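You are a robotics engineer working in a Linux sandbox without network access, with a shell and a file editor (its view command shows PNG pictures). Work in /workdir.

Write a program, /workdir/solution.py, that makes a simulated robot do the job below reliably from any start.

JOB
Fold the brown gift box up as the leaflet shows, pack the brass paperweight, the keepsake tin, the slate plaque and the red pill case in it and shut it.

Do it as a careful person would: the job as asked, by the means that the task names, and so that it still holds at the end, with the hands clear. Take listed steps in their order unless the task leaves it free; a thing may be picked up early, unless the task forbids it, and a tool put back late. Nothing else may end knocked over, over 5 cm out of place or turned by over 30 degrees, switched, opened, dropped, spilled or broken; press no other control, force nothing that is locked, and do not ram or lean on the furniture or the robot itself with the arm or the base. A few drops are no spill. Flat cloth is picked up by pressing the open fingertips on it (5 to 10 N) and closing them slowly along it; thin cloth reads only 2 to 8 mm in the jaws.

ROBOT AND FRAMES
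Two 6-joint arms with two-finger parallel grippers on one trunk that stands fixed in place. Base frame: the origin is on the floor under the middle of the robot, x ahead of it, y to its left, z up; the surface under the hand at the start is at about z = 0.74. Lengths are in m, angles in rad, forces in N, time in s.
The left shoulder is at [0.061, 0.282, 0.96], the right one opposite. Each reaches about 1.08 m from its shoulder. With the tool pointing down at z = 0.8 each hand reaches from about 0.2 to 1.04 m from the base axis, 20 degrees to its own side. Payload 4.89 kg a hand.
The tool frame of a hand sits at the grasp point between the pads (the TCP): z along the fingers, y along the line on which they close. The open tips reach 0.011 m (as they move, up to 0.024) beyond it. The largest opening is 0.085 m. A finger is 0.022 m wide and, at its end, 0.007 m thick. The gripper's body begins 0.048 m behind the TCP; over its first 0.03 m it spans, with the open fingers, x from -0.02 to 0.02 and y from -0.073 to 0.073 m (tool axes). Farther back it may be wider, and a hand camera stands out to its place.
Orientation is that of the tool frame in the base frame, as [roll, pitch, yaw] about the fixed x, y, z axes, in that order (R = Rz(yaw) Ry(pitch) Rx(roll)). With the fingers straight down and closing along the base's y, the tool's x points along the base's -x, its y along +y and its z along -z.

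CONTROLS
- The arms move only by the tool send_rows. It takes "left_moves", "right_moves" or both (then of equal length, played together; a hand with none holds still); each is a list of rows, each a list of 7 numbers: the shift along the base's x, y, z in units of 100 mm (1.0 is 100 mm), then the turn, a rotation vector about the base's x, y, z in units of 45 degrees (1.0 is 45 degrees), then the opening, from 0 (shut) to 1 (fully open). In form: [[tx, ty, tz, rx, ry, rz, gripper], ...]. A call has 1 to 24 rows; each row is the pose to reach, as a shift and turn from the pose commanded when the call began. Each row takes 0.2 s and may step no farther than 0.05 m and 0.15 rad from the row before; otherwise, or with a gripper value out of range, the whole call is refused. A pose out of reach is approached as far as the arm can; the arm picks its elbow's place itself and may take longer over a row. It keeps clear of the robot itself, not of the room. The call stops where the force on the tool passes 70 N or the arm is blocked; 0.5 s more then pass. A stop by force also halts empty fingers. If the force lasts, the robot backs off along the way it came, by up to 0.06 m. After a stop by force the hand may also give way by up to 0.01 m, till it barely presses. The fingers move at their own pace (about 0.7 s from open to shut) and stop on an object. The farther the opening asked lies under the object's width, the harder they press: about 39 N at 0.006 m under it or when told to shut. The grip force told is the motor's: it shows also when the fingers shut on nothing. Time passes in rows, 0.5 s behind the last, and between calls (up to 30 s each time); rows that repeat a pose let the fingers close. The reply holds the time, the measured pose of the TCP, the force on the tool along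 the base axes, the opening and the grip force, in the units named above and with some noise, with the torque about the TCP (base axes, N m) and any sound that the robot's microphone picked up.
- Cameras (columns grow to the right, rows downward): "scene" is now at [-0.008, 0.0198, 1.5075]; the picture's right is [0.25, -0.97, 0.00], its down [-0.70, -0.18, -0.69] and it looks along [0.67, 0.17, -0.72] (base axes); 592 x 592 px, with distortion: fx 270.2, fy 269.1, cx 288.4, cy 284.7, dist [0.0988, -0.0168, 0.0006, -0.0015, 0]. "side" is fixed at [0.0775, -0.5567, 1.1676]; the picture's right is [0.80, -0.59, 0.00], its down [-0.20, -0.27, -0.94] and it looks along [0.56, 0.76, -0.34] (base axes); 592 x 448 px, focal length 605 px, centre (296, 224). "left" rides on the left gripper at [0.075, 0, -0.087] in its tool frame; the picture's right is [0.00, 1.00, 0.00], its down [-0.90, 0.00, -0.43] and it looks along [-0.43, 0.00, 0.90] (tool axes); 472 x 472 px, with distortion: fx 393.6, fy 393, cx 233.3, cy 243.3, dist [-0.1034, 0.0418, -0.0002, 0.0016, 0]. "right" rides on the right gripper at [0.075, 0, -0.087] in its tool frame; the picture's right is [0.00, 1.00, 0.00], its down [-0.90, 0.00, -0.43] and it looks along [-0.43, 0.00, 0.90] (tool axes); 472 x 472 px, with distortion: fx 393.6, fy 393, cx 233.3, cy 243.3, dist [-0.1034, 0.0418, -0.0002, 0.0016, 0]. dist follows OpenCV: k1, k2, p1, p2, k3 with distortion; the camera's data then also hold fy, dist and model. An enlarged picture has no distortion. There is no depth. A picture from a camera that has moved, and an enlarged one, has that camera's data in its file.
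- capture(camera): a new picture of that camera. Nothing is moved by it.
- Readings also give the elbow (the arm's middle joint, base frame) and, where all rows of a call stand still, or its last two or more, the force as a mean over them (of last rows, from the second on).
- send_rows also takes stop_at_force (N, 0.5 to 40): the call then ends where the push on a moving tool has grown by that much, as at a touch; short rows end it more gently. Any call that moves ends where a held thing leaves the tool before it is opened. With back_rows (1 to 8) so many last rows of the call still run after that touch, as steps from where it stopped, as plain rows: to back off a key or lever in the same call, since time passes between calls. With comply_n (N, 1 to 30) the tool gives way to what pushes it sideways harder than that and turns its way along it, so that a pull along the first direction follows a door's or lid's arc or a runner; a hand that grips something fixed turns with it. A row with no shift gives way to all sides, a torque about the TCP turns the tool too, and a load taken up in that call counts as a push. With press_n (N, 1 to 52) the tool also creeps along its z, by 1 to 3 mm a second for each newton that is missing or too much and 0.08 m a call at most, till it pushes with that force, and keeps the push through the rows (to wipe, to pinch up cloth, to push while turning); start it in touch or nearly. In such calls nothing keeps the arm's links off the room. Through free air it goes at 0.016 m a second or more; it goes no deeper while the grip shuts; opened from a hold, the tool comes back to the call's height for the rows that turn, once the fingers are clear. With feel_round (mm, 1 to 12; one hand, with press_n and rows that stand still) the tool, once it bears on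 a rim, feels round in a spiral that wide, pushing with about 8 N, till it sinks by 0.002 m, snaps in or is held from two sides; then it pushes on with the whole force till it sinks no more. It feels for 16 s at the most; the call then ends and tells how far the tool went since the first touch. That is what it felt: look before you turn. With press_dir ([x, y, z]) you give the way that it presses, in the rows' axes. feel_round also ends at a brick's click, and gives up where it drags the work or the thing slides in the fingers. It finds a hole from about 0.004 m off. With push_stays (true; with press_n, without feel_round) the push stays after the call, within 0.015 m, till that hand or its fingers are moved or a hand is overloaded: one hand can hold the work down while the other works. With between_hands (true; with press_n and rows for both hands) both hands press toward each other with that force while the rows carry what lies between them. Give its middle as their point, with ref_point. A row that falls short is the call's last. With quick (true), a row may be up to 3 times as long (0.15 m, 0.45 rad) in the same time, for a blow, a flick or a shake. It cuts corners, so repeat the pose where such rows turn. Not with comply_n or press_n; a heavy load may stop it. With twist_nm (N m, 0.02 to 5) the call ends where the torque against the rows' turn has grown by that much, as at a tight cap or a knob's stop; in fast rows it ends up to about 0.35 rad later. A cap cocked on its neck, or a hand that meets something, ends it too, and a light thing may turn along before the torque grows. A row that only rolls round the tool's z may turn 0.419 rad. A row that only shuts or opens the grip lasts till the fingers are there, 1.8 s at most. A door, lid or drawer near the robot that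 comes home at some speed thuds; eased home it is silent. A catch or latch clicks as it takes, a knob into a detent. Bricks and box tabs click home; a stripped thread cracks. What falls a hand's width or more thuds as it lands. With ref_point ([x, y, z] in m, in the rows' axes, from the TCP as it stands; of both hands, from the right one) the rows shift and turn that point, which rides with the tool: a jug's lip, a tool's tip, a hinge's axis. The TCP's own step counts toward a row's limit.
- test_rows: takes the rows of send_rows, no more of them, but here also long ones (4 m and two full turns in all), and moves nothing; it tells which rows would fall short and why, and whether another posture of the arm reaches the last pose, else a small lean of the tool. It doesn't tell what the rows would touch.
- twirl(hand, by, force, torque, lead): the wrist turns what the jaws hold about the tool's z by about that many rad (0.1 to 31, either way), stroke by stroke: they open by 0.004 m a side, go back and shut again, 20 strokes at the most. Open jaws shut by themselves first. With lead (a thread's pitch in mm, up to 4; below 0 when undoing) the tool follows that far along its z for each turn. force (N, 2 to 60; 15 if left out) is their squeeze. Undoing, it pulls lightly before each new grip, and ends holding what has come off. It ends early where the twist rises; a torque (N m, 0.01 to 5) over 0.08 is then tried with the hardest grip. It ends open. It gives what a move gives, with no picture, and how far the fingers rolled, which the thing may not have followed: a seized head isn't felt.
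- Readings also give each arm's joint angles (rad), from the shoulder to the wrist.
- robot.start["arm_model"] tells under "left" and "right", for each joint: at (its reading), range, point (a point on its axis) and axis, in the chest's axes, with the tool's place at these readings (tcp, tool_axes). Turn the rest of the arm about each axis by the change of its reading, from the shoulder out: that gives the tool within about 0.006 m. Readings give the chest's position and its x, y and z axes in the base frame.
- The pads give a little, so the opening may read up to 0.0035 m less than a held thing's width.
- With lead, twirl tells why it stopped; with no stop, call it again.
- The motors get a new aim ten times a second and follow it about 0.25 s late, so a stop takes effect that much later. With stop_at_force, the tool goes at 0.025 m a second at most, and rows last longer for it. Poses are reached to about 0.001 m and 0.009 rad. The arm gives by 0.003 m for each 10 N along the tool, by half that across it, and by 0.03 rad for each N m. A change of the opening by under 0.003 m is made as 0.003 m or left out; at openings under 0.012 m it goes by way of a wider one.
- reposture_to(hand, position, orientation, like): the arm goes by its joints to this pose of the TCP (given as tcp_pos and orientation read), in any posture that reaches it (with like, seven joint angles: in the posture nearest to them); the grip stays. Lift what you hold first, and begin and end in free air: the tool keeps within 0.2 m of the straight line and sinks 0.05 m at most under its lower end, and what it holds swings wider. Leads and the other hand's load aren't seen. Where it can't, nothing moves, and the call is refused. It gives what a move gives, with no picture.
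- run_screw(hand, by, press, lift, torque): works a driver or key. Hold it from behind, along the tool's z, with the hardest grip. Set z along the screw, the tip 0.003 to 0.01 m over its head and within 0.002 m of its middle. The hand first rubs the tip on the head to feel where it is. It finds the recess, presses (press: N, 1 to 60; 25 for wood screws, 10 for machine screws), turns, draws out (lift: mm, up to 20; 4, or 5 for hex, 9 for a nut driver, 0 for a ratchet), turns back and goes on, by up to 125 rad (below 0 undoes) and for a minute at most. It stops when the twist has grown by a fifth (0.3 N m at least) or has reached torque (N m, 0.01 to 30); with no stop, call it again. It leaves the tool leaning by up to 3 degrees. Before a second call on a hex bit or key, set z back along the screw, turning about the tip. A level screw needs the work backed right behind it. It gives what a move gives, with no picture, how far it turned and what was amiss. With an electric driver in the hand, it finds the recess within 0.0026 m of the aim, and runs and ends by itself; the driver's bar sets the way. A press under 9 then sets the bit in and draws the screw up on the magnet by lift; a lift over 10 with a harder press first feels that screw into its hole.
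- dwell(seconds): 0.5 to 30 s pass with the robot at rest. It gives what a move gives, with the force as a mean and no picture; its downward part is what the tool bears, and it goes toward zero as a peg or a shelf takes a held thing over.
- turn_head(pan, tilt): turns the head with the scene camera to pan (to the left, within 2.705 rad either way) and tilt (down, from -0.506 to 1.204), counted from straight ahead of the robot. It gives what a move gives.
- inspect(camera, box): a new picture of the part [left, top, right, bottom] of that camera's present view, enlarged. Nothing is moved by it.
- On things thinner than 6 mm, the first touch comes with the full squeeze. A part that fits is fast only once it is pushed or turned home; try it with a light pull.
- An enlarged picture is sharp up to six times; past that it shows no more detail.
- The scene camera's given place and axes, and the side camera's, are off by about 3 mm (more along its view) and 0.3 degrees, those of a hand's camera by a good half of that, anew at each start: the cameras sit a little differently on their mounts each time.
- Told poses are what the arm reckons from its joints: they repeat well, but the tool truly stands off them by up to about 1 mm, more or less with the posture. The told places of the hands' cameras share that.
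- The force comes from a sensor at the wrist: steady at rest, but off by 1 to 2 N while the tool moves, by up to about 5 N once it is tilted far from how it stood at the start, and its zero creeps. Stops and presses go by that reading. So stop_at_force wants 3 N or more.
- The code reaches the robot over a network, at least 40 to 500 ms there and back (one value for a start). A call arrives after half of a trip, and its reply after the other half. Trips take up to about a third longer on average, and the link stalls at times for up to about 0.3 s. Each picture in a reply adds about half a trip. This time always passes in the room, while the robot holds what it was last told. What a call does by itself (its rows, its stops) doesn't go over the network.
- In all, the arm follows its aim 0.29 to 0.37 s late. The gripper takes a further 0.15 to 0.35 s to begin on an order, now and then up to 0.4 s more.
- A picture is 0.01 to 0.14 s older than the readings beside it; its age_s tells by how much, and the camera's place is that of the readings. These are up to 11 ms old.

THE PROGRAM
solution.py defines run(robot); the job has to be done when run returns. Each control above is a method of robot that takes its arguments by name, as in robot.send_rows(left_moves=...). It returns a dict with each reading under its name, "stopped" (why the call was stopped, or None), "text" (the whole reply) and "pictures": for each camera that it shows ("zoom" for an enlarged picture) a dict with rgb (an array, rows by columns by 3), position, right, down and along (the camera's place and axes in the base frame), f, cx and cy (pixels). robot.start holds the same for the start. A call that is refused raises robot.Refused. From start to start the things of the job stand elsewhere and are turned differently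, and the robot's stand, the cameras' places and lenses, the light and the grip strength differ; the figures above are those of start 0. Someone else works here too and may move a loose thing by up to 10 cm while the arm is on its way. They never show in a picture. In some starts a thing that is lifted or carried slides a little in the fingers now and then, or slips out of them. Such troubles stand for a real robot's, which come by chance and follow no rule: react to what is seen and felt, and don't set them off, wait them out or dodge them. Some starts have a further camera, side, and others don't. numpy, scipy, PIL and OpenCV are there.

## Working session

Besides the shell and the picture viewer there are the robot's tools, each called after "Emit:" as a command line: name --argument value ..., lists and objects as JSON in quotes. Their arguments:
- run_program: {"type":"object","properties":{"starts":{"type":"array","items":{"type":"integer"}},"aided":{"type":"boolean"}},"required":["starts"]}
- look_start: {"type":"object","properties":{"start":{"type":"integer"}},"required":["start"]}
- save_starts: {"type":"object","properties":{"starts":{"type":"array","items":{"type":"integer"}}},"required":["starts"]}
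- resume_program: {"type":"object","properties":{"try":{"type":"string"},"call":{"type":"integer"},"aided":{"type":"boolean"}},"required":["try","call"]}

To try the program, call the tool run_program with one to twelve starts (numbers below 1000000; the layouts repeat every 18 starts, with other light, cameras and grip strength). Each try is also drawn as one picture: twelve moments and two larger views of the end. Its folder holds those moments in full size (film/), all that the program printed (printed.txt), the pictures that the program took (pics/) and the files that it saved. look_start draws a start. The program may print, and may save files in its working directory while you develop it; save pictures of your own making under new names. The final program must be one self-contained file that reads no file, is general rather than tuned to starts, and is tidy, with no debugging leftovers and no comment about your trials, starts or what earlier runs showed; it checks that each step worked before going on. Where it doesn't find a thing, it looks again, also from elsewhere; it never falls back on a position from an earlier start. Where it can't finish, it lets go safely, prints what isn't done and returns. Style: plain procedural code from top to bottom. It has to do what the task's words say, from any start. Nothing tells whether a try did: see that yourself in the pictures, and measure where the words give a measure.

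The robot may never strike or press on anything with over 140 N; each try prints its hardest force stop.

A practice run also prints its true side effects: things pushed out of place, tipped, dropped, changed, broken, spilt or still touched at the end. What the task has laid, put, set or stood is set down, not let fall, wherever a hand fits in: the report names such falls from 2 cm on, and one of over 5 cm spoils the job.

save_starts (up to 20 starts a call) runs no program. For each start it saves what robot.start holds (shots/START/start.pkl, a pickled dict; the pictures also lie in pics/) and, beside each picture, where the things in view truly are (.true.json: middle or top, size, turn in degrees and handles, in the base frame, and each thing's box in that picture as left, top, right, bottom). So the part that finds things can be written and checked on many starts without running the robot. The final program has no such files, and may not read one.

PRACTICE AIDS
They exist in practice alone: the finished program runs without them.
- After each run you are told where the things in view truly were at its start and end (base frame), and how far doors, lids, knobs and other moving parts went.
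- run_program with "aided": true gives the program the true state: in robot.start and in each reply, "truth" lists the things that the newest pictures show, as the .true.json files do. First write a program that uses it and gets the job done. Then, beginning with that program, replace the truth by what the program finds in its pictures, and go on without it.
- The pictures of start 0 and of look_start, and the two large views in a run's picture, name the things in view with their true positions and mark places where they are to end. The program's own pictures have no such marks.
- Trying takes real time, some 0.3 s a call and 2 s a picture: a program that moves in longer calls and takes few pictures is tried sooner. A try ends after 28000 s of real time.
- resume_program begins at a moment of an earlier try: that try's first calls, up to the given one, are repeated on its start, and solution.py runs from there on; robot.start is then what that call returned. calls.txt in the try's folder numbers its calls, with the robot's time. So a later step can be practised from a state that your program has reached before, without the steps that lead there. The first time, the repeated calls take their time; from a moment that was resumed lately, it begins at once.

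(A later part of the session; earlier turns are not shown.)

```bash
cd /workdir; ls -la . dev runs | head -150
```

```text
.:
total 64
drwxr-xr-x  8 agent agent  4096 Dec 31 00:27 .
drwxr-xr-x 22 root  root   4096 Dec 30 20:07 ..
drwxr-xr-x  2 agent agent  4096 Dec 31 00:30 __pycache__
drwxr-xr-x  2 agent agent  4096 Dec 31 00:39 dev
drwxr-xr-x  2 agent agent  4096 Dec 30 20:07 pics
drwxr-xr-x 36 agent agent  4096 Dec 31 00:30 runs
drwxr-xr-x 20 agent agent  4096 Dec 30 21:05 shots
-rw-r--r--  1 agent agent 23206 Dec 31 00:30 solution.py
drwxr-xr-x  3 agent agent  4096 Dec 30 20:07 start0

dev:
total 100
drwxr-xr-x 2 agent agent  4096 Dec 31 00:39 .
drwxr-xr-x 8 agent agent  4096 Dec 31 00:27 ..
-rw-r--r-- 1 agent agent  1664 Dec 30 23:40 arm.py
-rw-r--r-- 1 agent agent  3582 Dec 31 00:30 core.py
-rw-r--r-- 1 agent agent  4095 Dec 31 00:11 dbg.py
-rw-r--r-- 1 agent agent   644 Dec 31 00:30 exp.py
-rw-r--r-- 1 agent agent   655 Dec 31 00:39 lay.py
-rw-r--r-- 1 agent agent  7482 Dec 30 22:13 lib0.py
-rw-r--r-- 1 agent agent   474 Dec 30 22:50 mk.py
-rw-r--r-- 1 agent agent   210 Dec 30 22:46 off.py
-rw-r--r-- 1 agent agent 14104 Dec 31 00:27 ops.py
-rw-r--r-- 1 agent agent 14104 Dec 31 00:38 ops_034.py
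-rw-r--r-- 1 agent agent 14609 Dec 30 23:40 sim.py
-rw-r--r-- 1 agent agent  1242 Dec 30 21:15 util.py
-rw-r--r-- 1 agent agent   459 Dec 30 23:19 zooms.py

runs:
total 144
drwxr-xr-x 36 agent agent 4096 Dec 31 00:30 .
drwxr-xr-x  8 agent agent 4096 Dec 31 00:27 ..
drwxr-xr-x  4 agent agent 4096 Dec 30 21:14 002_start0
drwxr-xr-x  4 agent agent 4096 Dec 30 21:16 003_start0
drwxr-xr-x  4 agent agent 4096 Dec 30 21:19 004_start0
drwxr-xr-x  4 agent agent 4096 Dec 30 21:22 005_start0
drwxr-xr-x  4 agent agent 4096 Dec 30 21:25 006_start0
drwxr-xr-x  4 agent agent 4096 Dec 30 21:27 007_start0
drwxr-xr-x  4 agent agent 4096 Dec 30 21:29 008_start0
drwxr-xr-x  4 agent agent 4096 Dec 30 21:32 009_start0
drwxr-xr-x  4 agent agent 4096 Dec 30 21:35 010_start0
drwxr-xr-x  4 agent agent 4096 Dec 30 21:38 011_start0
drwxr-xr-x  4 agent agent 4096 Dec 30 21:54 012_start2
drwxr-xr-x  4 agent agent 4096 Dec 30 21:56 013_start2
drwxr-xr-x  4 agent agent 4096 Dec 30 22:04 014_start2
drwxr-xr-x  4 agent agent 4096 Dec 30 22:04 014_start7
drwxr-xr-x  4 agent agent 4096 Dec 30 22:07 015_start2
drwxr-xr-x  4 agent agent 4096 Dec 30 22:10 016_start2
drwxr-xr-x  4 agent agent 4096 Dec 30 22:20 017_start2
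drwxr-xr-x  4 agent agent 4096 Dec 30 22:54 018_start2
drwxr-xr-x  4 agent agent 4096 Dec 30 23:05 019_start2
drwxr-xr-x  4 agent agent 4096 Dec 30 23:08 020_start2
drwxr-xr-x  4 agent agent 4096 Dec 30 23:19 021_start2
drwxr-xr-x  4 agent agent 4096 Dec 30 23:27 022_start2
drwxr-xr-x  4 agent agent 4096 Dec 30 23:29 023_start2
drwxr-xr-x  4 agent agent 4096 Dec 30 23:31 024_start2
drwxr-xr-x  4 agent agent 4096 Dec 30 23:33 025_start2
drwxr-xr-x  4 agent agent 4096 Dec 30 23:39 026_start2
drwxr-xr-x  4 agent agent 4096 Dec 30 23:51 027_start2
drwxr-xr-x  4 agent agent 4096 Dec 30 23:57 028_start2
drwxr-xr-x  4 agent agent 4096 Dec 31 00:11 029_start2
drwxr-xr-x  4 agent agent 4096 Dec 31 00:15 030_start2
drwxr-xr-x  4 agent agent 4096 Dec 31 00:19 031_start2
drwxr-xr-x  4 agent agent 4096 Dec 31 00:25 032_start2
drwxr-xr-x  4 agent agent 4096 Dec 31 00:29 033_start2
drwxr-xr-x  4 agent agent 4096 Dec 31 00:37 034_start2
```

```bash
cd /workdir; cat dev/core.py; cat dev/dbg.py; cat dev/mk.py
```

```text
import numpy as np, cv2
from types import SimpleNamespace
from scipy.spatial.transform import Rotation

TABLE = 740.0
S = SimpleNamespace()
HAND = {1: 'right', -1: 'left'}

def unit(v):
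    v = np.asarray(v, float)
    return v / np.linalg.norm(v)
def sin(a): return np.sin(np.radians(a))
def cos(a): return np.cos(np.radians(a))
def tan(a): return np.tan(np.radians(a))
def turn(v): return Rotation.from_rotvec(v).as_matrix()
def turn_of(R): return Rotation.from_matrix(R).as_rotvec()
def yawed(a): return turn([0, 0, np.radians(a)])

def measured(h):
    return np.array(S.reply[h + '_tcp_pos']) * 1e3, Rotation.from_euler('xyz', S.reply[h + '_orientation']).as_matrix()
def force(h): return np.array(S.reply[h + '_ft_force'])
def gap(h): return S.reply[h + '_opening'] * 1e3

def begin(robot):
    S.robot, S.reply, S.calls = robot, robot.start, 0
    S.cmd = {h: (*measured(h), min(85.0, gap(h))) for h in HAND.values()}

def tip_length(g): return np.sqrt(57.5 ** 2 - (g / 2 - 5.7) ** 2) - 32.8

def place(p): return S.origin + S.axes @ np.asarray(p, float)
def pose(p, z, x, g=0.0, dx=0.0, dy=0.0):
    z = unit(z); x = np.asarray(x, float); x = unit(x - z * (x @ z))
    R = S.axes @ np.column_stack([x, np.cross(z, x), z])
    return place(p) - R @ [dx, dy, tip_length(g)], R, g

def bearing(h, R):
    stop = 205 if h == 'right' else 160
    return (np.degrees(np.arctan2(-R[1, 0], -R[0, 0])) - stop) % 360 + stop - 360
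def unwound(h, last, poses):
    for q in poses:
        a, b = bearing(h, last[1]), bearing(h, q[1])
        if abs(a - b) > 150:
            yield (last[0] + q[0]) / 2, yawed((a + b) / 2) @ np.diag([-1.0, 1, -1]), q[2]
        yield q
        last = q

def rows_to(h, poses, step=45.0):
    p, R, g = S.cmd[h]; rows = []
    for p1, R1, g1 in unwound(h, S.cmd[h], poses):
        w = turn_of(R1 @ R.T); roll = abs(w @ R[:, 2]) > 0.9999 * np.linalg.norm(w) and np.linalg.norm(p1 - p) < 1e-6
        n = int(np.ceil(max(np.linalg.norm(p1 - p) / step, np.linalg.norm(w) / (0.4 if roll else 0.145), 1e-3)))
        rows += [(p + (p1 - p) * i / n, turn(w * i / n) @ R, g1) for i in range(1, n + 1)]
        p, R, g = p1, R1, g1
    return rows

def move(plan, step=45.0, **options):
    for h in plan:
        if np.linalg.norm(measured(h)[0] - S.cmd[h][0]) > 2.5 + 0.6 * np.linalg.norm(force(h)):
            S.cmd[h] = (*measured(h), S.cmd[h][2])
    rows = {h: rows_to(h, poses, step) for h, poses in plan.items() if poses}
    n = max(map(len, rows.values()))
    rows = {h: r + r[-1:] * (n - len(r)) for h, r in rows.items()}
    for i in range(0, n, 24):
        args = {h + '_moves': [[*((p - S.cmd[h][0]) / 100).tolist(), *(turn_of(R @ S.cmd[h][1].T) / (np.pi / 4)).tolist(), float(np.clip(g / 85, 0, 1))]
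                               for p, R, g in r[i:i + 24]] for h, r in rows.items()}
        S.reply = S.robot.send_rows(**args, **options); S.calls += 1
        ok = not S.reply['stopped']
        S.cmd.update({h: r[i:i + 24][-1] for h, r in rows.items()})
        for h in S.cmd:
            if S.reply['stopped'] or h + ' hand out of reach' in S.reply['text']:
                S.cmd[h] = (*measured(h), S.cmd[h][2]); ok = False
        keep()
        if not ok:
            trouble()
            return False
    return True

def wait(t):
    S.reply = S.robot.dwell(seconds=t); S.calls += 1

def shifted(q, d): return q[0] + d, q[1], q[2]
def raised(h, z=130):
    p, R, g = S.cmd[h]
    return np.array([p[0], p[1], max(p[2], TABLE + z)]), R, g
def over(q, z=130): return np.array([q[0][0], q[0][1], max(q[0][2], TABLE + z)]), q[1], q[2]
np.set_printoptions(suppress=True,precision=1)
SHORT={'front wall':'F','wall top':'T','inner wall':'I','back wall':'B','right side':'RS','left side':'LS','right front ear':'rf','left front ear':'lf','right back ear':'rb','left back ear':'lb','lid':'L','lid flap':'FL','right lid wing':'rw','left lid wing':'lw'}
HG={'RS':(None,(86.5,0),(1,0)),'LS':(None,(-86.5,0),(-1,0)),'F':(None,(0,-76.5),(0,-1)),'B':(None,(0,76.5),(0,1))}
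OFFLINE=False
def log(*a):
    s=' '.join(map(str,a))
    if OFFLINE: print(s)
    else: open('log.txt','a').write(s+'\n')
def tr(): return {x['name'].replace('brown gift box ','').replace('brown gift box','box'):x for x in (S.reply.get('truth') or [])}
def show(tag,view=(-20,15),at=(0,-60,50),only=None):
    T=tr(); S.A=getattr(S,'A',{}); old=dict(S.A); S.A.update({n:T[k]['now'] for k,n in SHORT.items() if k in T})
    s=' '.join('%s=%.0f'%(n,T[k]['now']) for k,n in SHORT.items() if k in T and abs(T[k]['now'])>1.5 and (n in only.split() if only else abs(T[k]['now']-old.get(n,0))>1.5))
    b=T.get('box'); bs='%d,%d y%.0f t%s'%(b['centre'][0]*1e3,b['centre'][1]*1e3,b['yaw'],b['tilt']) if b else ''
    f=' '.join(h[0].upper()+'%.0f,%.0f,%.0f'%tuple(S.axes.T@force(h)) for h in('left','right'))
    snd=S.snd; S.snd=[]
    log('#%d %s|%s|%s|%s'%(S.calls,tag,s,bs,f),*snd,S.robot.contacts() if OFFLINE else '')
    if OFFLINE and view: S.robot.draw(tag,view,at)
def trouble():
    t=[l for l in S.reply['text'].split('\n') if 'out of reach' in l]
    if 'as much as was asked' not in str(S.reply['stopped']): log('  !!',S.calls,str(S.reply['stopped'])[:120],' '.join(t)[:250])
    if not OFFLINE and ('limit' in str(S.reply['stopped']) or t): raise Abort()
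class Abort(Exception): pass
def run(robot):
    try: boot(robot); main()
    except Abort: show('abort'); peek(at=(0,-30,30))
def truepose():
    T=tr(); a=[]; b=[]
    if 'box' not in T: return
    G={n:HG[n][1] for n in HG} if T['box']['tilt']<=3 else dict(B=(0,76.5),L=(0,128.3),FL=(0,270),rw=(82,199),lw=(-82,199))
    for k,n in SHORT.items():
        if k in T and n in G: a.append(G[n]); b.append(np.array(T[k]['pivot'][:2])*1e3)
    if T['box']['tilt']<=3: a.append([0,0]); b.append(np.array(T['box']['centre'][:2])*1e3)
    a=np.array(a); b=np.array(b); am=a.mean(0); bm=b.mean(0); H=(a-am).T@(b-bm)
    yaw=np.degrees(np.arctan2(H[0,1]-H[1,0],H[0,0]+H[1,1])) if len(a)>3 else T['box']['yaw']
    S.axes=yawed(yaw); S.origin=np.array([*(bm-S.axes[:2,:2]@am),TABLE])
def project(pic,P):
    d=np.asarray(P,float)*1e-3-np.asarray(pic['position'])
    z=d@np.asarray(pic['along']); x=d@np.asarray(pic['right'])/z; y=d@np.asarray(pic['down'])/z
    if 'dist' in pic:
        k1,k2,p1,p2,k3=pic['dist']; r2=x*x+y*y; g=1+k1*r2+k2*r2*r2+k3*r2**3
        x,y=x*g+2*p1*x*y+p2*(r2+2*x*x), y*g+p1*(r2+2*y*y)+2*p2*x*y
    return np.stack([pic['f']*x+pic['cx'],pic.get('fy',pic['f'])*y+pic['cy']],-1)
def peek(cam='side',at=(0,0,40),half=110):
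    if OFFLINE: return
    if not hasattr(S,'cams'): S.cams={}
    if cam not in S.cams: S.cams[cam]=S.robot.capture(camera=cam)['pictures'][cam]; S.calls+=1
    u=project(S.cams[cam],place(at)); hy=half*(448/592 if cam=='side' else 1)
    r=S.robot.inspect(camera=cam,box=[int(x) for x in (max(0,u[0]-half),max(0,u[1]-hy),min(591,u[0]+half),min(447 if cam=='side' else 591,u[1]+hy))]); S.calls+=1
    S.reply={**S.reply,'truth':r.get('truth')}
S.snd=[]
def keep():
    S.snd+=[l for l in S.reply['text'].split('\n') if any(w in l.lower() for w in ('sound','microphone','heard','click','thud'))]
    if OFFLINE or not hasattr(S,'origin'): return
    import json; open('state.txt','a').write(json.dumps(dict(calls=S.calls,origin=S.origin.tolist(),axes=S.axes.tolist(),cmd={h:[q[0].tolist(),q[1].tolist(),float(q[2])] for h,q in S.cmd.items()}))+'\n')
def boot(robot):
    begin(robot)
    if RESUME:
        S.calls=RESUME['calls']; S.origin=np.array(RESUME['origin']); S.axes=np.array(RESUME['axes']); S.cmd={h:(np.array(q[0]),np.array(q[1]),q[2]) for h,q in RESUME['cmd'].items()}
    else:
        robot.capture(camera='scene'); S.calls+=1; wait(.5); truepose()
"""mk.py [try call]: solution.py = core+dbg+ops+exp; with try/call embeds the commanded poses for resume_program"""
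import sys,json
src=''.join(open('/workdir/dev/%s.py'%f).read()+'\n' for f in ('core','dbg','ops','exp'))
st=None
if len(sys.argv)>2:
    L=[json.loads(l) for l in open('/workdir/runs/%s/state.txt'%sys.argv[1])]; st=[x for x in L if x['calls']<=int(sys.argv[2])][-1]; st['calls']=int(sys.argv[2])
open('/workdir/solution.py','w').write(src+'RESUME=%r\n'%st)
```

```bash
cd /workdir; cat dev/ops.py; cat dev/exp.py
```

```text
DOWN = (0, 0, -1)
def leaning(s, u, v, z=3, lean=25):
    """Hand s shut, the edge of its fingertips at (u, v, z), leaning out to its own side."""
    return pose((u, v, z), (-s * sin(lean), 0, -cos(lean)), (s, 0, 0), dx=11)

def park(s, z=200):
    h = HAND[s]
    move({h: [raised(h, z), pose((s * 270, 0, z), DOWN, (s, 0, 0), S.cmd[h][2])]})

def take_hold(s, q, press=34, z=130):
    """Hand s presses the card down with the pose q."""
    h = HAND[s]
    move({h: [raised(h, z), over(q, z), shifted(q, [0, 0, 30]), shifted(q, [0, 0, 6])]})
    move({h: [shifted(q, np.array([-0.09, 0, -0.36]) * press * (0.7 if OFFLINE else 1) - [0, 0, 1])]}, step=5)

def corner(L, a): return L * cos(a) + 1.5 * sin(a), 1.5 + L * sin(a) - 1.5 * cos(a)
def pusher(root, out):
    return lambda r, z: pose((root[0] + out[0] * r, root[1] + out[1] * r, z), DOWN, (*out, 0), dx=-11)

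def raise_edge(h, f, L, push, first, rest, last=90):
    move({h: [f(L + 6, 40), f(L + 5, 10), f(L + 2.7, -0.4)]})
    move({h: [f(L - push, 0)]})
    move({h: [f(corner(L, a)[0] - push, corner(L, a)[1]) for a in np.linspace(0, first, 5)[1:]]}); show('first',None)
    move({h: [f(L + 6, corner(L, first)[1]), f(L + 6, 2)]}); show('rest',None)
    drop = corner(L, rest)[1] - 2
    move({h: [f(corner(L, a)[0] - np.interp(a, [40, 70], [push, push * 0.6]), max(2, corner(L, a)[1] - drop)) for a in np.linspace(rest, last, 9)]})

def overfold(h, f, L, a1, dwell=7):
    g = lambda a: f(corner(L, a)[0] - 4 * sin(a), corner(L, a)[1] + 1.2 * cos(a))
    arc = [g(a) for a in np.linspace(90, a1, int((a1 - 90) / 12) + 2)]
    move({h: arc}); wait(dwell); show('over',None)
    move({h: arc[::-1] + [f(32, L - 6), f(32, L + 30)]})

def fold_side(s):
    truepose(); f = pusher((s * 86.5, 0), (s, 0))
    park(s); take_hold(-s, leaning(-s, -s * 40, 0)); move({HAND[s]: [over(f(56, 40))]})
    raise_edge(HAND[s], f, 49.8, 7.5, 36, 13); overfold(HAND[s], f, 41, 151); show('side',None)

def ear_pose(s, e, b, r=44):
    d = np.array([-s * sin(b), e * cos(b), 0]); m = np.array([-s * cos(b), -e * sin(b), 0])
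    lean = np.interp(b, [100, 146], [14, 6])
    return pose(np.array([s * 88, e * 73.5, 10 + 11 * sin(b)]) + r * d - 1.5 * m, m * tan(lean) + DOWN, e * m, dx=e * 11)

def fold_ear(s, e, last=146):
    truepose(); h = HAND[s]; V=dict(view=None)
    start = shifted(ear_pose(s, e, 0), S.axes @ [s * 22, 0, 0])
    move({h: [raised(h, 100), over(start, 100), start]})
    move({h: [ear_pose(s, e, x) for x in np.linspace(0, last, 12)]})
    wait(6); show('over',**V)
    move({h: [ear_pose(s, e, x) for x in np.linspace(last, 75, 6)[1:]]+[over(ear_pose(s,e,75),100)]}); show('ear',**V)

def jaw(s, inner, lean, g):
    """Hand s closing along v, the edge of its inner fingertip at (v, z), leaning away from the box."""
    return pose((s * 25, inner[0] - g / 2 * cos(lean), inner[1] - g / 2 * sin(lean)), (0, sin(lean), -cos(lean)), (s, 0, 0), g)

def curl_front(s):
    h = HAND[s]; V=dict(view=None,only='F T I')
    truepose(); k = pusher((0, -131.5), (0, -1)); K = 50.8
    move({h: [raised(h), over(k(K + 6, 40))]})
    move({h: [k(K + 6, 40), k(K + 5, 10), k(K + 2.7, -0.4)]})
    move({h: [k(K - 7, 0)]})
    move({h: [k(corner(K, a)[0] - 7, corner(K, a)[1] * 0.85) for a in np.linspace(0, 45, 6)[1:]]}); show('first',**V)
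    move({h: [k(K + 5, 35), k(K + 5, 1)]}); show('rest',**V)
    f = pusher((0, -135), (0, -1)); L = 47.3
    move({h: [f(corner(L, a)[0] - np.interp(a, [40, 70], [7, 4]), max(1, corner(L, a)[1] - 12)) for a in np.linspace(15, 90, 9)]}); show('up',**V)
    overfold(h, f, 37, 144, dwell=2); show('curl',**V)

def lift_front(s):
    h = HAND[s]; V=dict(view=(-10,8),at=(0,-70,60),only='F T I RS LS rf lf')
    def q(a, b, g, r=28):
        knee = np.array([-76.5 - 58.5 * cos(a), 1.5 + 58.5 * sin(a)])
        return pose((s * 25, *(knee + r * np.array([-cos(b), sin(b)]))), (0, cos(b), -sin(b)), (s, 0, 0), g)
    move({h: [raised(h), over(q(0, 78, 36))]})
    move({h: [q(0, 78, 36)]}); move({h: [q(0, 78, 0)]}); show('grip',**V)
    move({h: [q(a, 78 + a * 0.4, 0) for a in np.linspace(0, 78, 8)[1:]]}); show('lifted',**V)
    move({h: [q(a, 78 + a * 0.4, 0) for a in (60,45)]+[q(36, 105, 0)]})
    move({h: [q(36, 105, 40)]}); move({h: [q(36, 105, 40, 70)]}); show('rest',**V)

def roll_front(s):
    truepose(); h = HAND[s]; V=dict(view=(-10,8),at=(0,-70,60),only='F T I RS LS rf lf')
    def j(out, lean, g): return jaw(s, np.array(out) + g * np.array([cos(lean), sin(lean)]), lean, g)
    move({h: [j((-150, 90), 30, 85)]})
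    move({h: [j((-140, 40), 30, 85), j((-128, 17), 30, 85)]}); show('at', **V)
    for w,l,g in (((-105,20),30,85),((-86,32),35,85),((-74,45),45,85),((-74,45),45,42)):
        move({h: [j(w, l, g)]}); show('up', **V)
    for n, o in (((-43,60),(-73,44)),((-46,46),(-73,39)),((-52,35),(-74,32)),((-59,26),(-76,24)),((-66,18),(-77,17))):
        n = np.array(n); d = n - o
        move({h: [jaw(s, n, np.degrees(np.arctan2(d[1], d[0])), np.hypot(*d))]*2}); show('roll %d'%n[0], **V)
    move({h: [jaw(s, (-73, 16), 0, 0)]*3}); show('pinch', **V); log(gap(h)); peek(at=(0,-70,30),half=60)
    move({h: [jaw(s, (-73, 9), 0, 0)]*3}); show('down', **V)
    move({h: [jaw(s, (-58, 14), 0, 30)]*2}); show('open', **V)

def swung(s, a, g, lean, r=0):
    """Hand s on its side wall, the body of the box being swung up by a about the back crease."""
    v, z = -86 - r * sin(lean), 22 + r * cos(lean)
    return pose((s * 86.5, 76.5 + v * cos(a) + z * sin(a), 1.5 - v * sin(a) + z * cos(a)), (0, sin(lean - a), -cos(lean - a)), (0, -1, 0), g)

def swing_up(s, last=88):
    h = HAND[s]; V=dict(view=(0,10),at=(0,80,70),only='B L RS LS rb lb')
    truepose(); take_hold(-s, leaning(-s, -s * 40, 205))
    move({h: [raised(h), over(swung(s, 0, 30, 35, 50)), swung(s, 0, 30, 35, 50), swung(s, 0, 30, 35)]}); move({h: [swung(s, 0, 0, 35)]}); show('grip',**V)
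    move({h: [swung(s, a, 0, 35) for a in np.linspace(0, last, 12)]}); wait(3); show('up',**V)
    move({h: [swung(s, a, 0, 35) for a in np.linspace(last, 38, 6)]})
    move({h: [swung(s, 38, 30, 35)]}); move({h: [swung(s, 38, 30, 35, 60)]}); park(s); show('rest',**V)

def fold_flap(s):
    h = HAND[s]; f = pusher((0, 270), (0, 1)); V=dict(view=(0,10),at=(0,200,60),only='B L FL')
    take_hold(-s, pose((0, 188, 3), (s * tan(18), tan(28), -1), (0, -1, 0), dx=11)); truepose()
    move({h: [pose((s * 200, 320, 130), DOWN, (s, 0, 0)), over(f(48, 40), 100)]})
    raise_edge(h, f, 42.5, 7.5, 38, 13); overfold(h, f, 34, 175); move({h: [pose((s * 200, 320, 130), DOWN, (s, 0, 0))]}); show('flap',**V)

def fold_wing(s, last=163, dwell=7):
    h = HAND[s]; f = pusher((s * 82, 207), (s, 0)); V=dict(view=(90,10),at=(0,200,60),only='B L FL rw lw')
    park(s); take_hold(-s, leaning(-s, -s * 35, 205)); truepose(); move({h: [raised(h), over(f(48, 40))]})
    raise_edge(h, f, 41.8, 7.5, 38, 13); overfold(h, f, 34, last, dwell); show('wing',**V)

def swing_down(s):
    h, o = HAND[s], HAND[-s]; V=dict(view=(0,10),at=(0,80,70),only='B L FL rw lw')
    park(s); park(-s); show('free',**V)
    q = lambda a: pose((0, 76.5 - 60 * cos(a) + 1.5 * sin(a), 3 + 60 * sin(a)), DOWN, (s, 0, 0))
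    move({h: [over(q(50), 200), q(50)]}); move({h: [q(a) for a in np.linspace(50, -2, 14)]}); show('down',**V)
    move({h: [q(10)]}); park(s); show('rest',**V)

def lid_point(s, b, l, r, out=1.5):
    """The pushing finger on the outside of the lid, r from the lid's crease."""
    a = b + l
    v, z = 76.5 + 51.8 * cos(b) + r * cos(a) + out * sin(a), 1.5 + 51.8 * sin(b) + r * sin(a) - out * cos(a)
    return v, z

def shut_lid(s):
    h, o = HAND[s], HAND[-s]; V=dict(view=(0,10),at=(0,40,90),only='B L FL rw lw')
    truepose(); f = lambda v, z: pose((s * 20, v + 9, z), DOWN, (s, 0, 0))
    q = lambda g, r=0: pose((-s * (35 + r * sin(40)), -73.2, 33 + r * cos(40)), (s * sin(40), 0, -cos(40)), (-s, 0, 0), g)
    move({o: [over(q(36, 50)), q(36, 50), q(36)], h: [f(285, 180)]}); move({o: [q(0)], h: [f(285, 25)]})
    edge = lambda b: (lid_point(s, b, 0, 142)[0], lid_point(s, b, 0, 142)[1] - 22)
    move({h: [f(*edge(b)) for b in np.linspace(14, 90, 9)]}); show('up',**V); peek(at=(0,60,80))
    for l in (20,45):
        move({h: [f(*lid_point(s, 90, x, 120)) for x in (l-15,l-7,l)]}); show('lid',**V)
    peek(at=(0,0,60))
    move({o: [q(26)]}); move({o: [q(26, 90), q(26, 200)]}); show('left', **V)
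    for l in (55,65,72,80,86,90,93,96):
        move({h: [f(*lid_point(s, 90, l, 120))]}); show('lid',**V)
        if l in (72,86): peek(at=(0,-30,50),half=70)
        if force(h)[2] > 20: break
    wait(2); peek(at=(0,-30,50),half=70); move({h: [f(-42, 70)]}); show('off',**V); peek(at=(0,-30,50),half=70); move({h: [f(-42, 200)]}); show('shut',**V)

def carry_box(s, goal, yaw):
    h = HAND[s]; truepose()
    move({h: [jaw(s, (-58, 24), 0, 30)]}); move({h: [jaw(s, (-73, 24), 0, 0)]})
    S.origin, S.axes = np.array([*goal, TABLE]), yawed(yaw)
    move({h: [jaw(s, (-73, 24), 0, 0)]}, step=12); move({h: [jaw(s, (-58, 24), 0, 30)]}); park(s); show('carried')

ITEMS = {'brass paperweight': (42, 42, (0, 31), (0, -1, 0)), 'keepsake tin': (50, 50, (0, -25), (0, -1, 0)),
         'slate plaque': (50, 40, (-50, 2), (1, 0, 0)), 'red pill case': (66, 40, (50, 2), (1, 0, 0))}
def upright(xy, z, azimuth, g, w=None):
    return np.array([*xy, TABLE + z + tip_length(g if w is None else w)]), yawed(azimuth) @ np.diag([1.0, -1, -1]), g

def pack(name, xy, yaw):
    h = 'right'; L, W, slot, x = ITEMS[name]
    az = -180 if L == W else (yaw + 90 + 200) % 180 - 200
    g = min(85, L + 26)
    move({h: [raised(h, 130), upright(xy, 110, az, g, L), upright(xy, 4, az, g, L)]}); f0 = force(h)
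    move({h: [upright(xy, 4, az, L - 8, L)]}); log(name, 'gap', gap(h))
    if not move({h: [upright(xy, 85, az, L - 8, L)]}): return
    q = lambda z, g: (*pose((*slot, z), DOWN, x, L)[:2], g)
    
    if not move({h: [q(85, L - 8), q(14, L - 8)]}): return move({h: [raised(h, 110)]})
    move({h: [q(6.5, L - 8)]}, stop_at_force=5); show('down')
    move({h: [(*S.cmd[h][:2], L + 6)]}); move({h: [raised(h, 110)]}); show('packed')

def unfold_flap(s, goal):
    h = HAND[s]; V=dict(view=(0,10),at=(0,200,60),only='FL')
    f = lambda v, z=28: pose((s * 30, v, z), DOWN, (s, 0, 0))
    move({h: [raised(h), over(f(238)), f(238)]})
    move({h: [f(258), f(270, 28), f(285, 24), f(292, 14), f(295, 5)]}); wait(7); show('out',**V); move({h: [f(295, 25), f(285, 70)]}); show('rest',**V); wait(10); show('rest',**V)

def shut2(s):
    h, o = HAND[s], HAND[-s]; V=dict(view=(0,10),at=(0,0,90),only='B L FL rw lw')
    truepose(); f = lambda v, z: pose((s * 20, v + 9, z), DOWN, (s, 0, 0))
    q = lambda g, r=0: pose((-s * (35 + r * sin(40)), -73.2, 33 + r * cos(40)), (s * sin(40), 0, -cos(40)), (-s, 0, 0), g)
    move({o: [over(q(36, 50)), q(36, 50), q(36)], h: [f(285, 180)]}); move({o: [q(0)], h: [f(285, 25)]})
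    edge = lambda b: (lid_point(s, b, 0, 142)[0], lid_point(s, b, 0, 142)[1] - 22)
    move({h: [f(*edge(b)) for b in np.linspace(14, 90, 9)]+[f(*lid_point(s, 90, x, 120)) for x in (5,13,20,28,35)]}); show('up',**V)
    move({o: [q(26)]}); move({o: [q(26, 60)]})
    def w(l, a, r=95, d=30):
        return pose((-s * (82 + d * cos(a) + 1.5), 76.5 - r * sin(l) - d * sin(a) * cos(l), 53.3 + r * cos(l) - d * sin(a) * sin(l)), (s * tan(25), 0, -1), (-s, 0, 0), dx=-11)
    move({o: [shifted(w(35, 50), S.axes @ [-s * 35, -40, 10]), shifted(w(35, 50), S.axes @ [-s * 25, 0, 0]), w(35, 75), w(35, 102)]}); show('wing', **V)
    for l in (45, 52, 60):
        move({h: [f(*lid_point(s, 90, l, 120))], o: [w(l, 102)]}); show('lid',**V)
    move({o: [shifted(w(60, 102), S.axes @ [-s * 40, 0, 10]), shifted(w(60, 102), S.axes @ [-s * 30, -120, 40])]}); show('wing in', **V)
    def k(l, fl, r=30):
        v, z = lid_point(s, 90, l, 141.7, 0); a = 90 + l + fl
        return pose((-s * 30, v + r * cos(a) + 1.5 * sin(a), max(67, z + r * sin(a))), (s*.15, tan(24), -1), (0, -1, 0), dx=-11)
    move({o: [shifted(k(60, 50), S.axes @ [0, -25, 10])]}); move({o: [k(60, 60), k(60, 80), k(60, 105)]}); show('funnel', **V)
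    for l in (64,68,73,78):
        move({h: [f(*lid_point(s, 90, l, 120))], o: [k(l, 105)]}); show('lid',**V)
        if l in (68,): peek(at=(0,-30,50),half=70)
    move({o: [shifted(k(78, 105), S.axes @ [0, -40, 40])]})
    for l in (86,90,93,96):
        move({h: [f(*lid_point(s, 90, l, 120))]}); show('lid',**V)
        if force(h)[2] > 20: break
    wait(8); peek(at=(0,-30,50),half=70); move({h: [f(-42, 70)]}); show('off',**V); peek(at=(0,-30,50),half=70); move({h: [f(-42, 200)]}); show('shut',**V)

def on_wing(s, b, l, w, r=112, d=22, out=0):
    a = b + l; n = d * sin(w)
    return pose((s * (83.5 + d * cos(w) + out), 76.5 + 51.8 * cos(b) + r * cos(a) - n * sin(a), 1.5 + 51.8 * sin(b) + r * sin(a) + n * cos(a)), (-s * tan(28), 0, -1), (s, 0, 0), dx=-11)

def shut3(b0, w=98):
    truepose(); V=dict(view=(0,10),at=(0,40,90),only='B L FL rw lw')
    both = lambda f: move({HAND[s]: f(s) for s in HAND})
    both(lambda s: [raised(HAND[s], 160), over(on_wing(s, b0, 0, 55, out=35), 160), on_wing(s, b0, 0, 55, out=35)])
    both(lambda s: [on_wing(s, b0 + k * 8, 0, x) for k, x in ((0, 50), (.4, 65), (.7, 80), (1, w))]); show('squeeze', **V); peek(at=(0,150,80))
    path = [(b, np.interp(b, [b0, 93], [0, 22])) for b in np.linspace(b0 + 8, 93, 7)[1:]]
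    both(lambda s: [on_wing(s, b, l, w) for b, l in path]); show('up', **V)
    for ls in ((30, 40), (48, 55), (62, 70)):
        both(lambda s: [on_wing(s, 93, l, w) for l in ls]); show('lid', **V)
        if ls[0] == 48: peek(at=(0,0,60),half=80)
    f = lambda z: pose((25, -35, z), (-.15, 0, -1), (1, 0, 0))
    move({'right': [on_wing(1, 93, 70, w, out=15), over(on_wing(1, 93, 70, w, out=15), 160), f(135), f(110)]}); show('above', **V)
    move({'right': [f(95)]}); show('on', **V)
    move({'left': [on_wing(-1, 93, 70, w, out=15), on_wing(-1, 93, 60, w, out=130)]}); show('let go', **V)
    move({'right': [f(70), f(60), f(54), f(50)]}); show('press', **V); wait(8); peek(at=(0,0,50),half=80)
    move({'right': [f(60), f(150)]}); show('off', **V)
def items():
    S.reply=S.robot.capture(camera='scene'); S.calls+=1; it={n:(np.array(t['centre'][:2])*1e3,t['yaw']) for n,t in tr().items() if n in ITEMS}; wait(.5); truepose(); return it
def main():
    items(); fold_flap(1); fold_wing(1,92,.5); fold_wing(-1,92,.5); swing_down(-1)
    for n in list(ITEMS)*2:
        it=items()
        if n in it and np.linalg.norm(it[n][0]-S.origin[:2])>90: pack(n,*it[n]); park(1)
    items(); show('ready',only='B L FL rw lw')
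    shut3(S.A['B'])
    for i in range(4): wait(15); peek(at=(0,0,50),half=80); show('end',only='B L FL rw lw'); log([tr()[k]['now'] for k in ('lid','back wall') if k in tr()])
```

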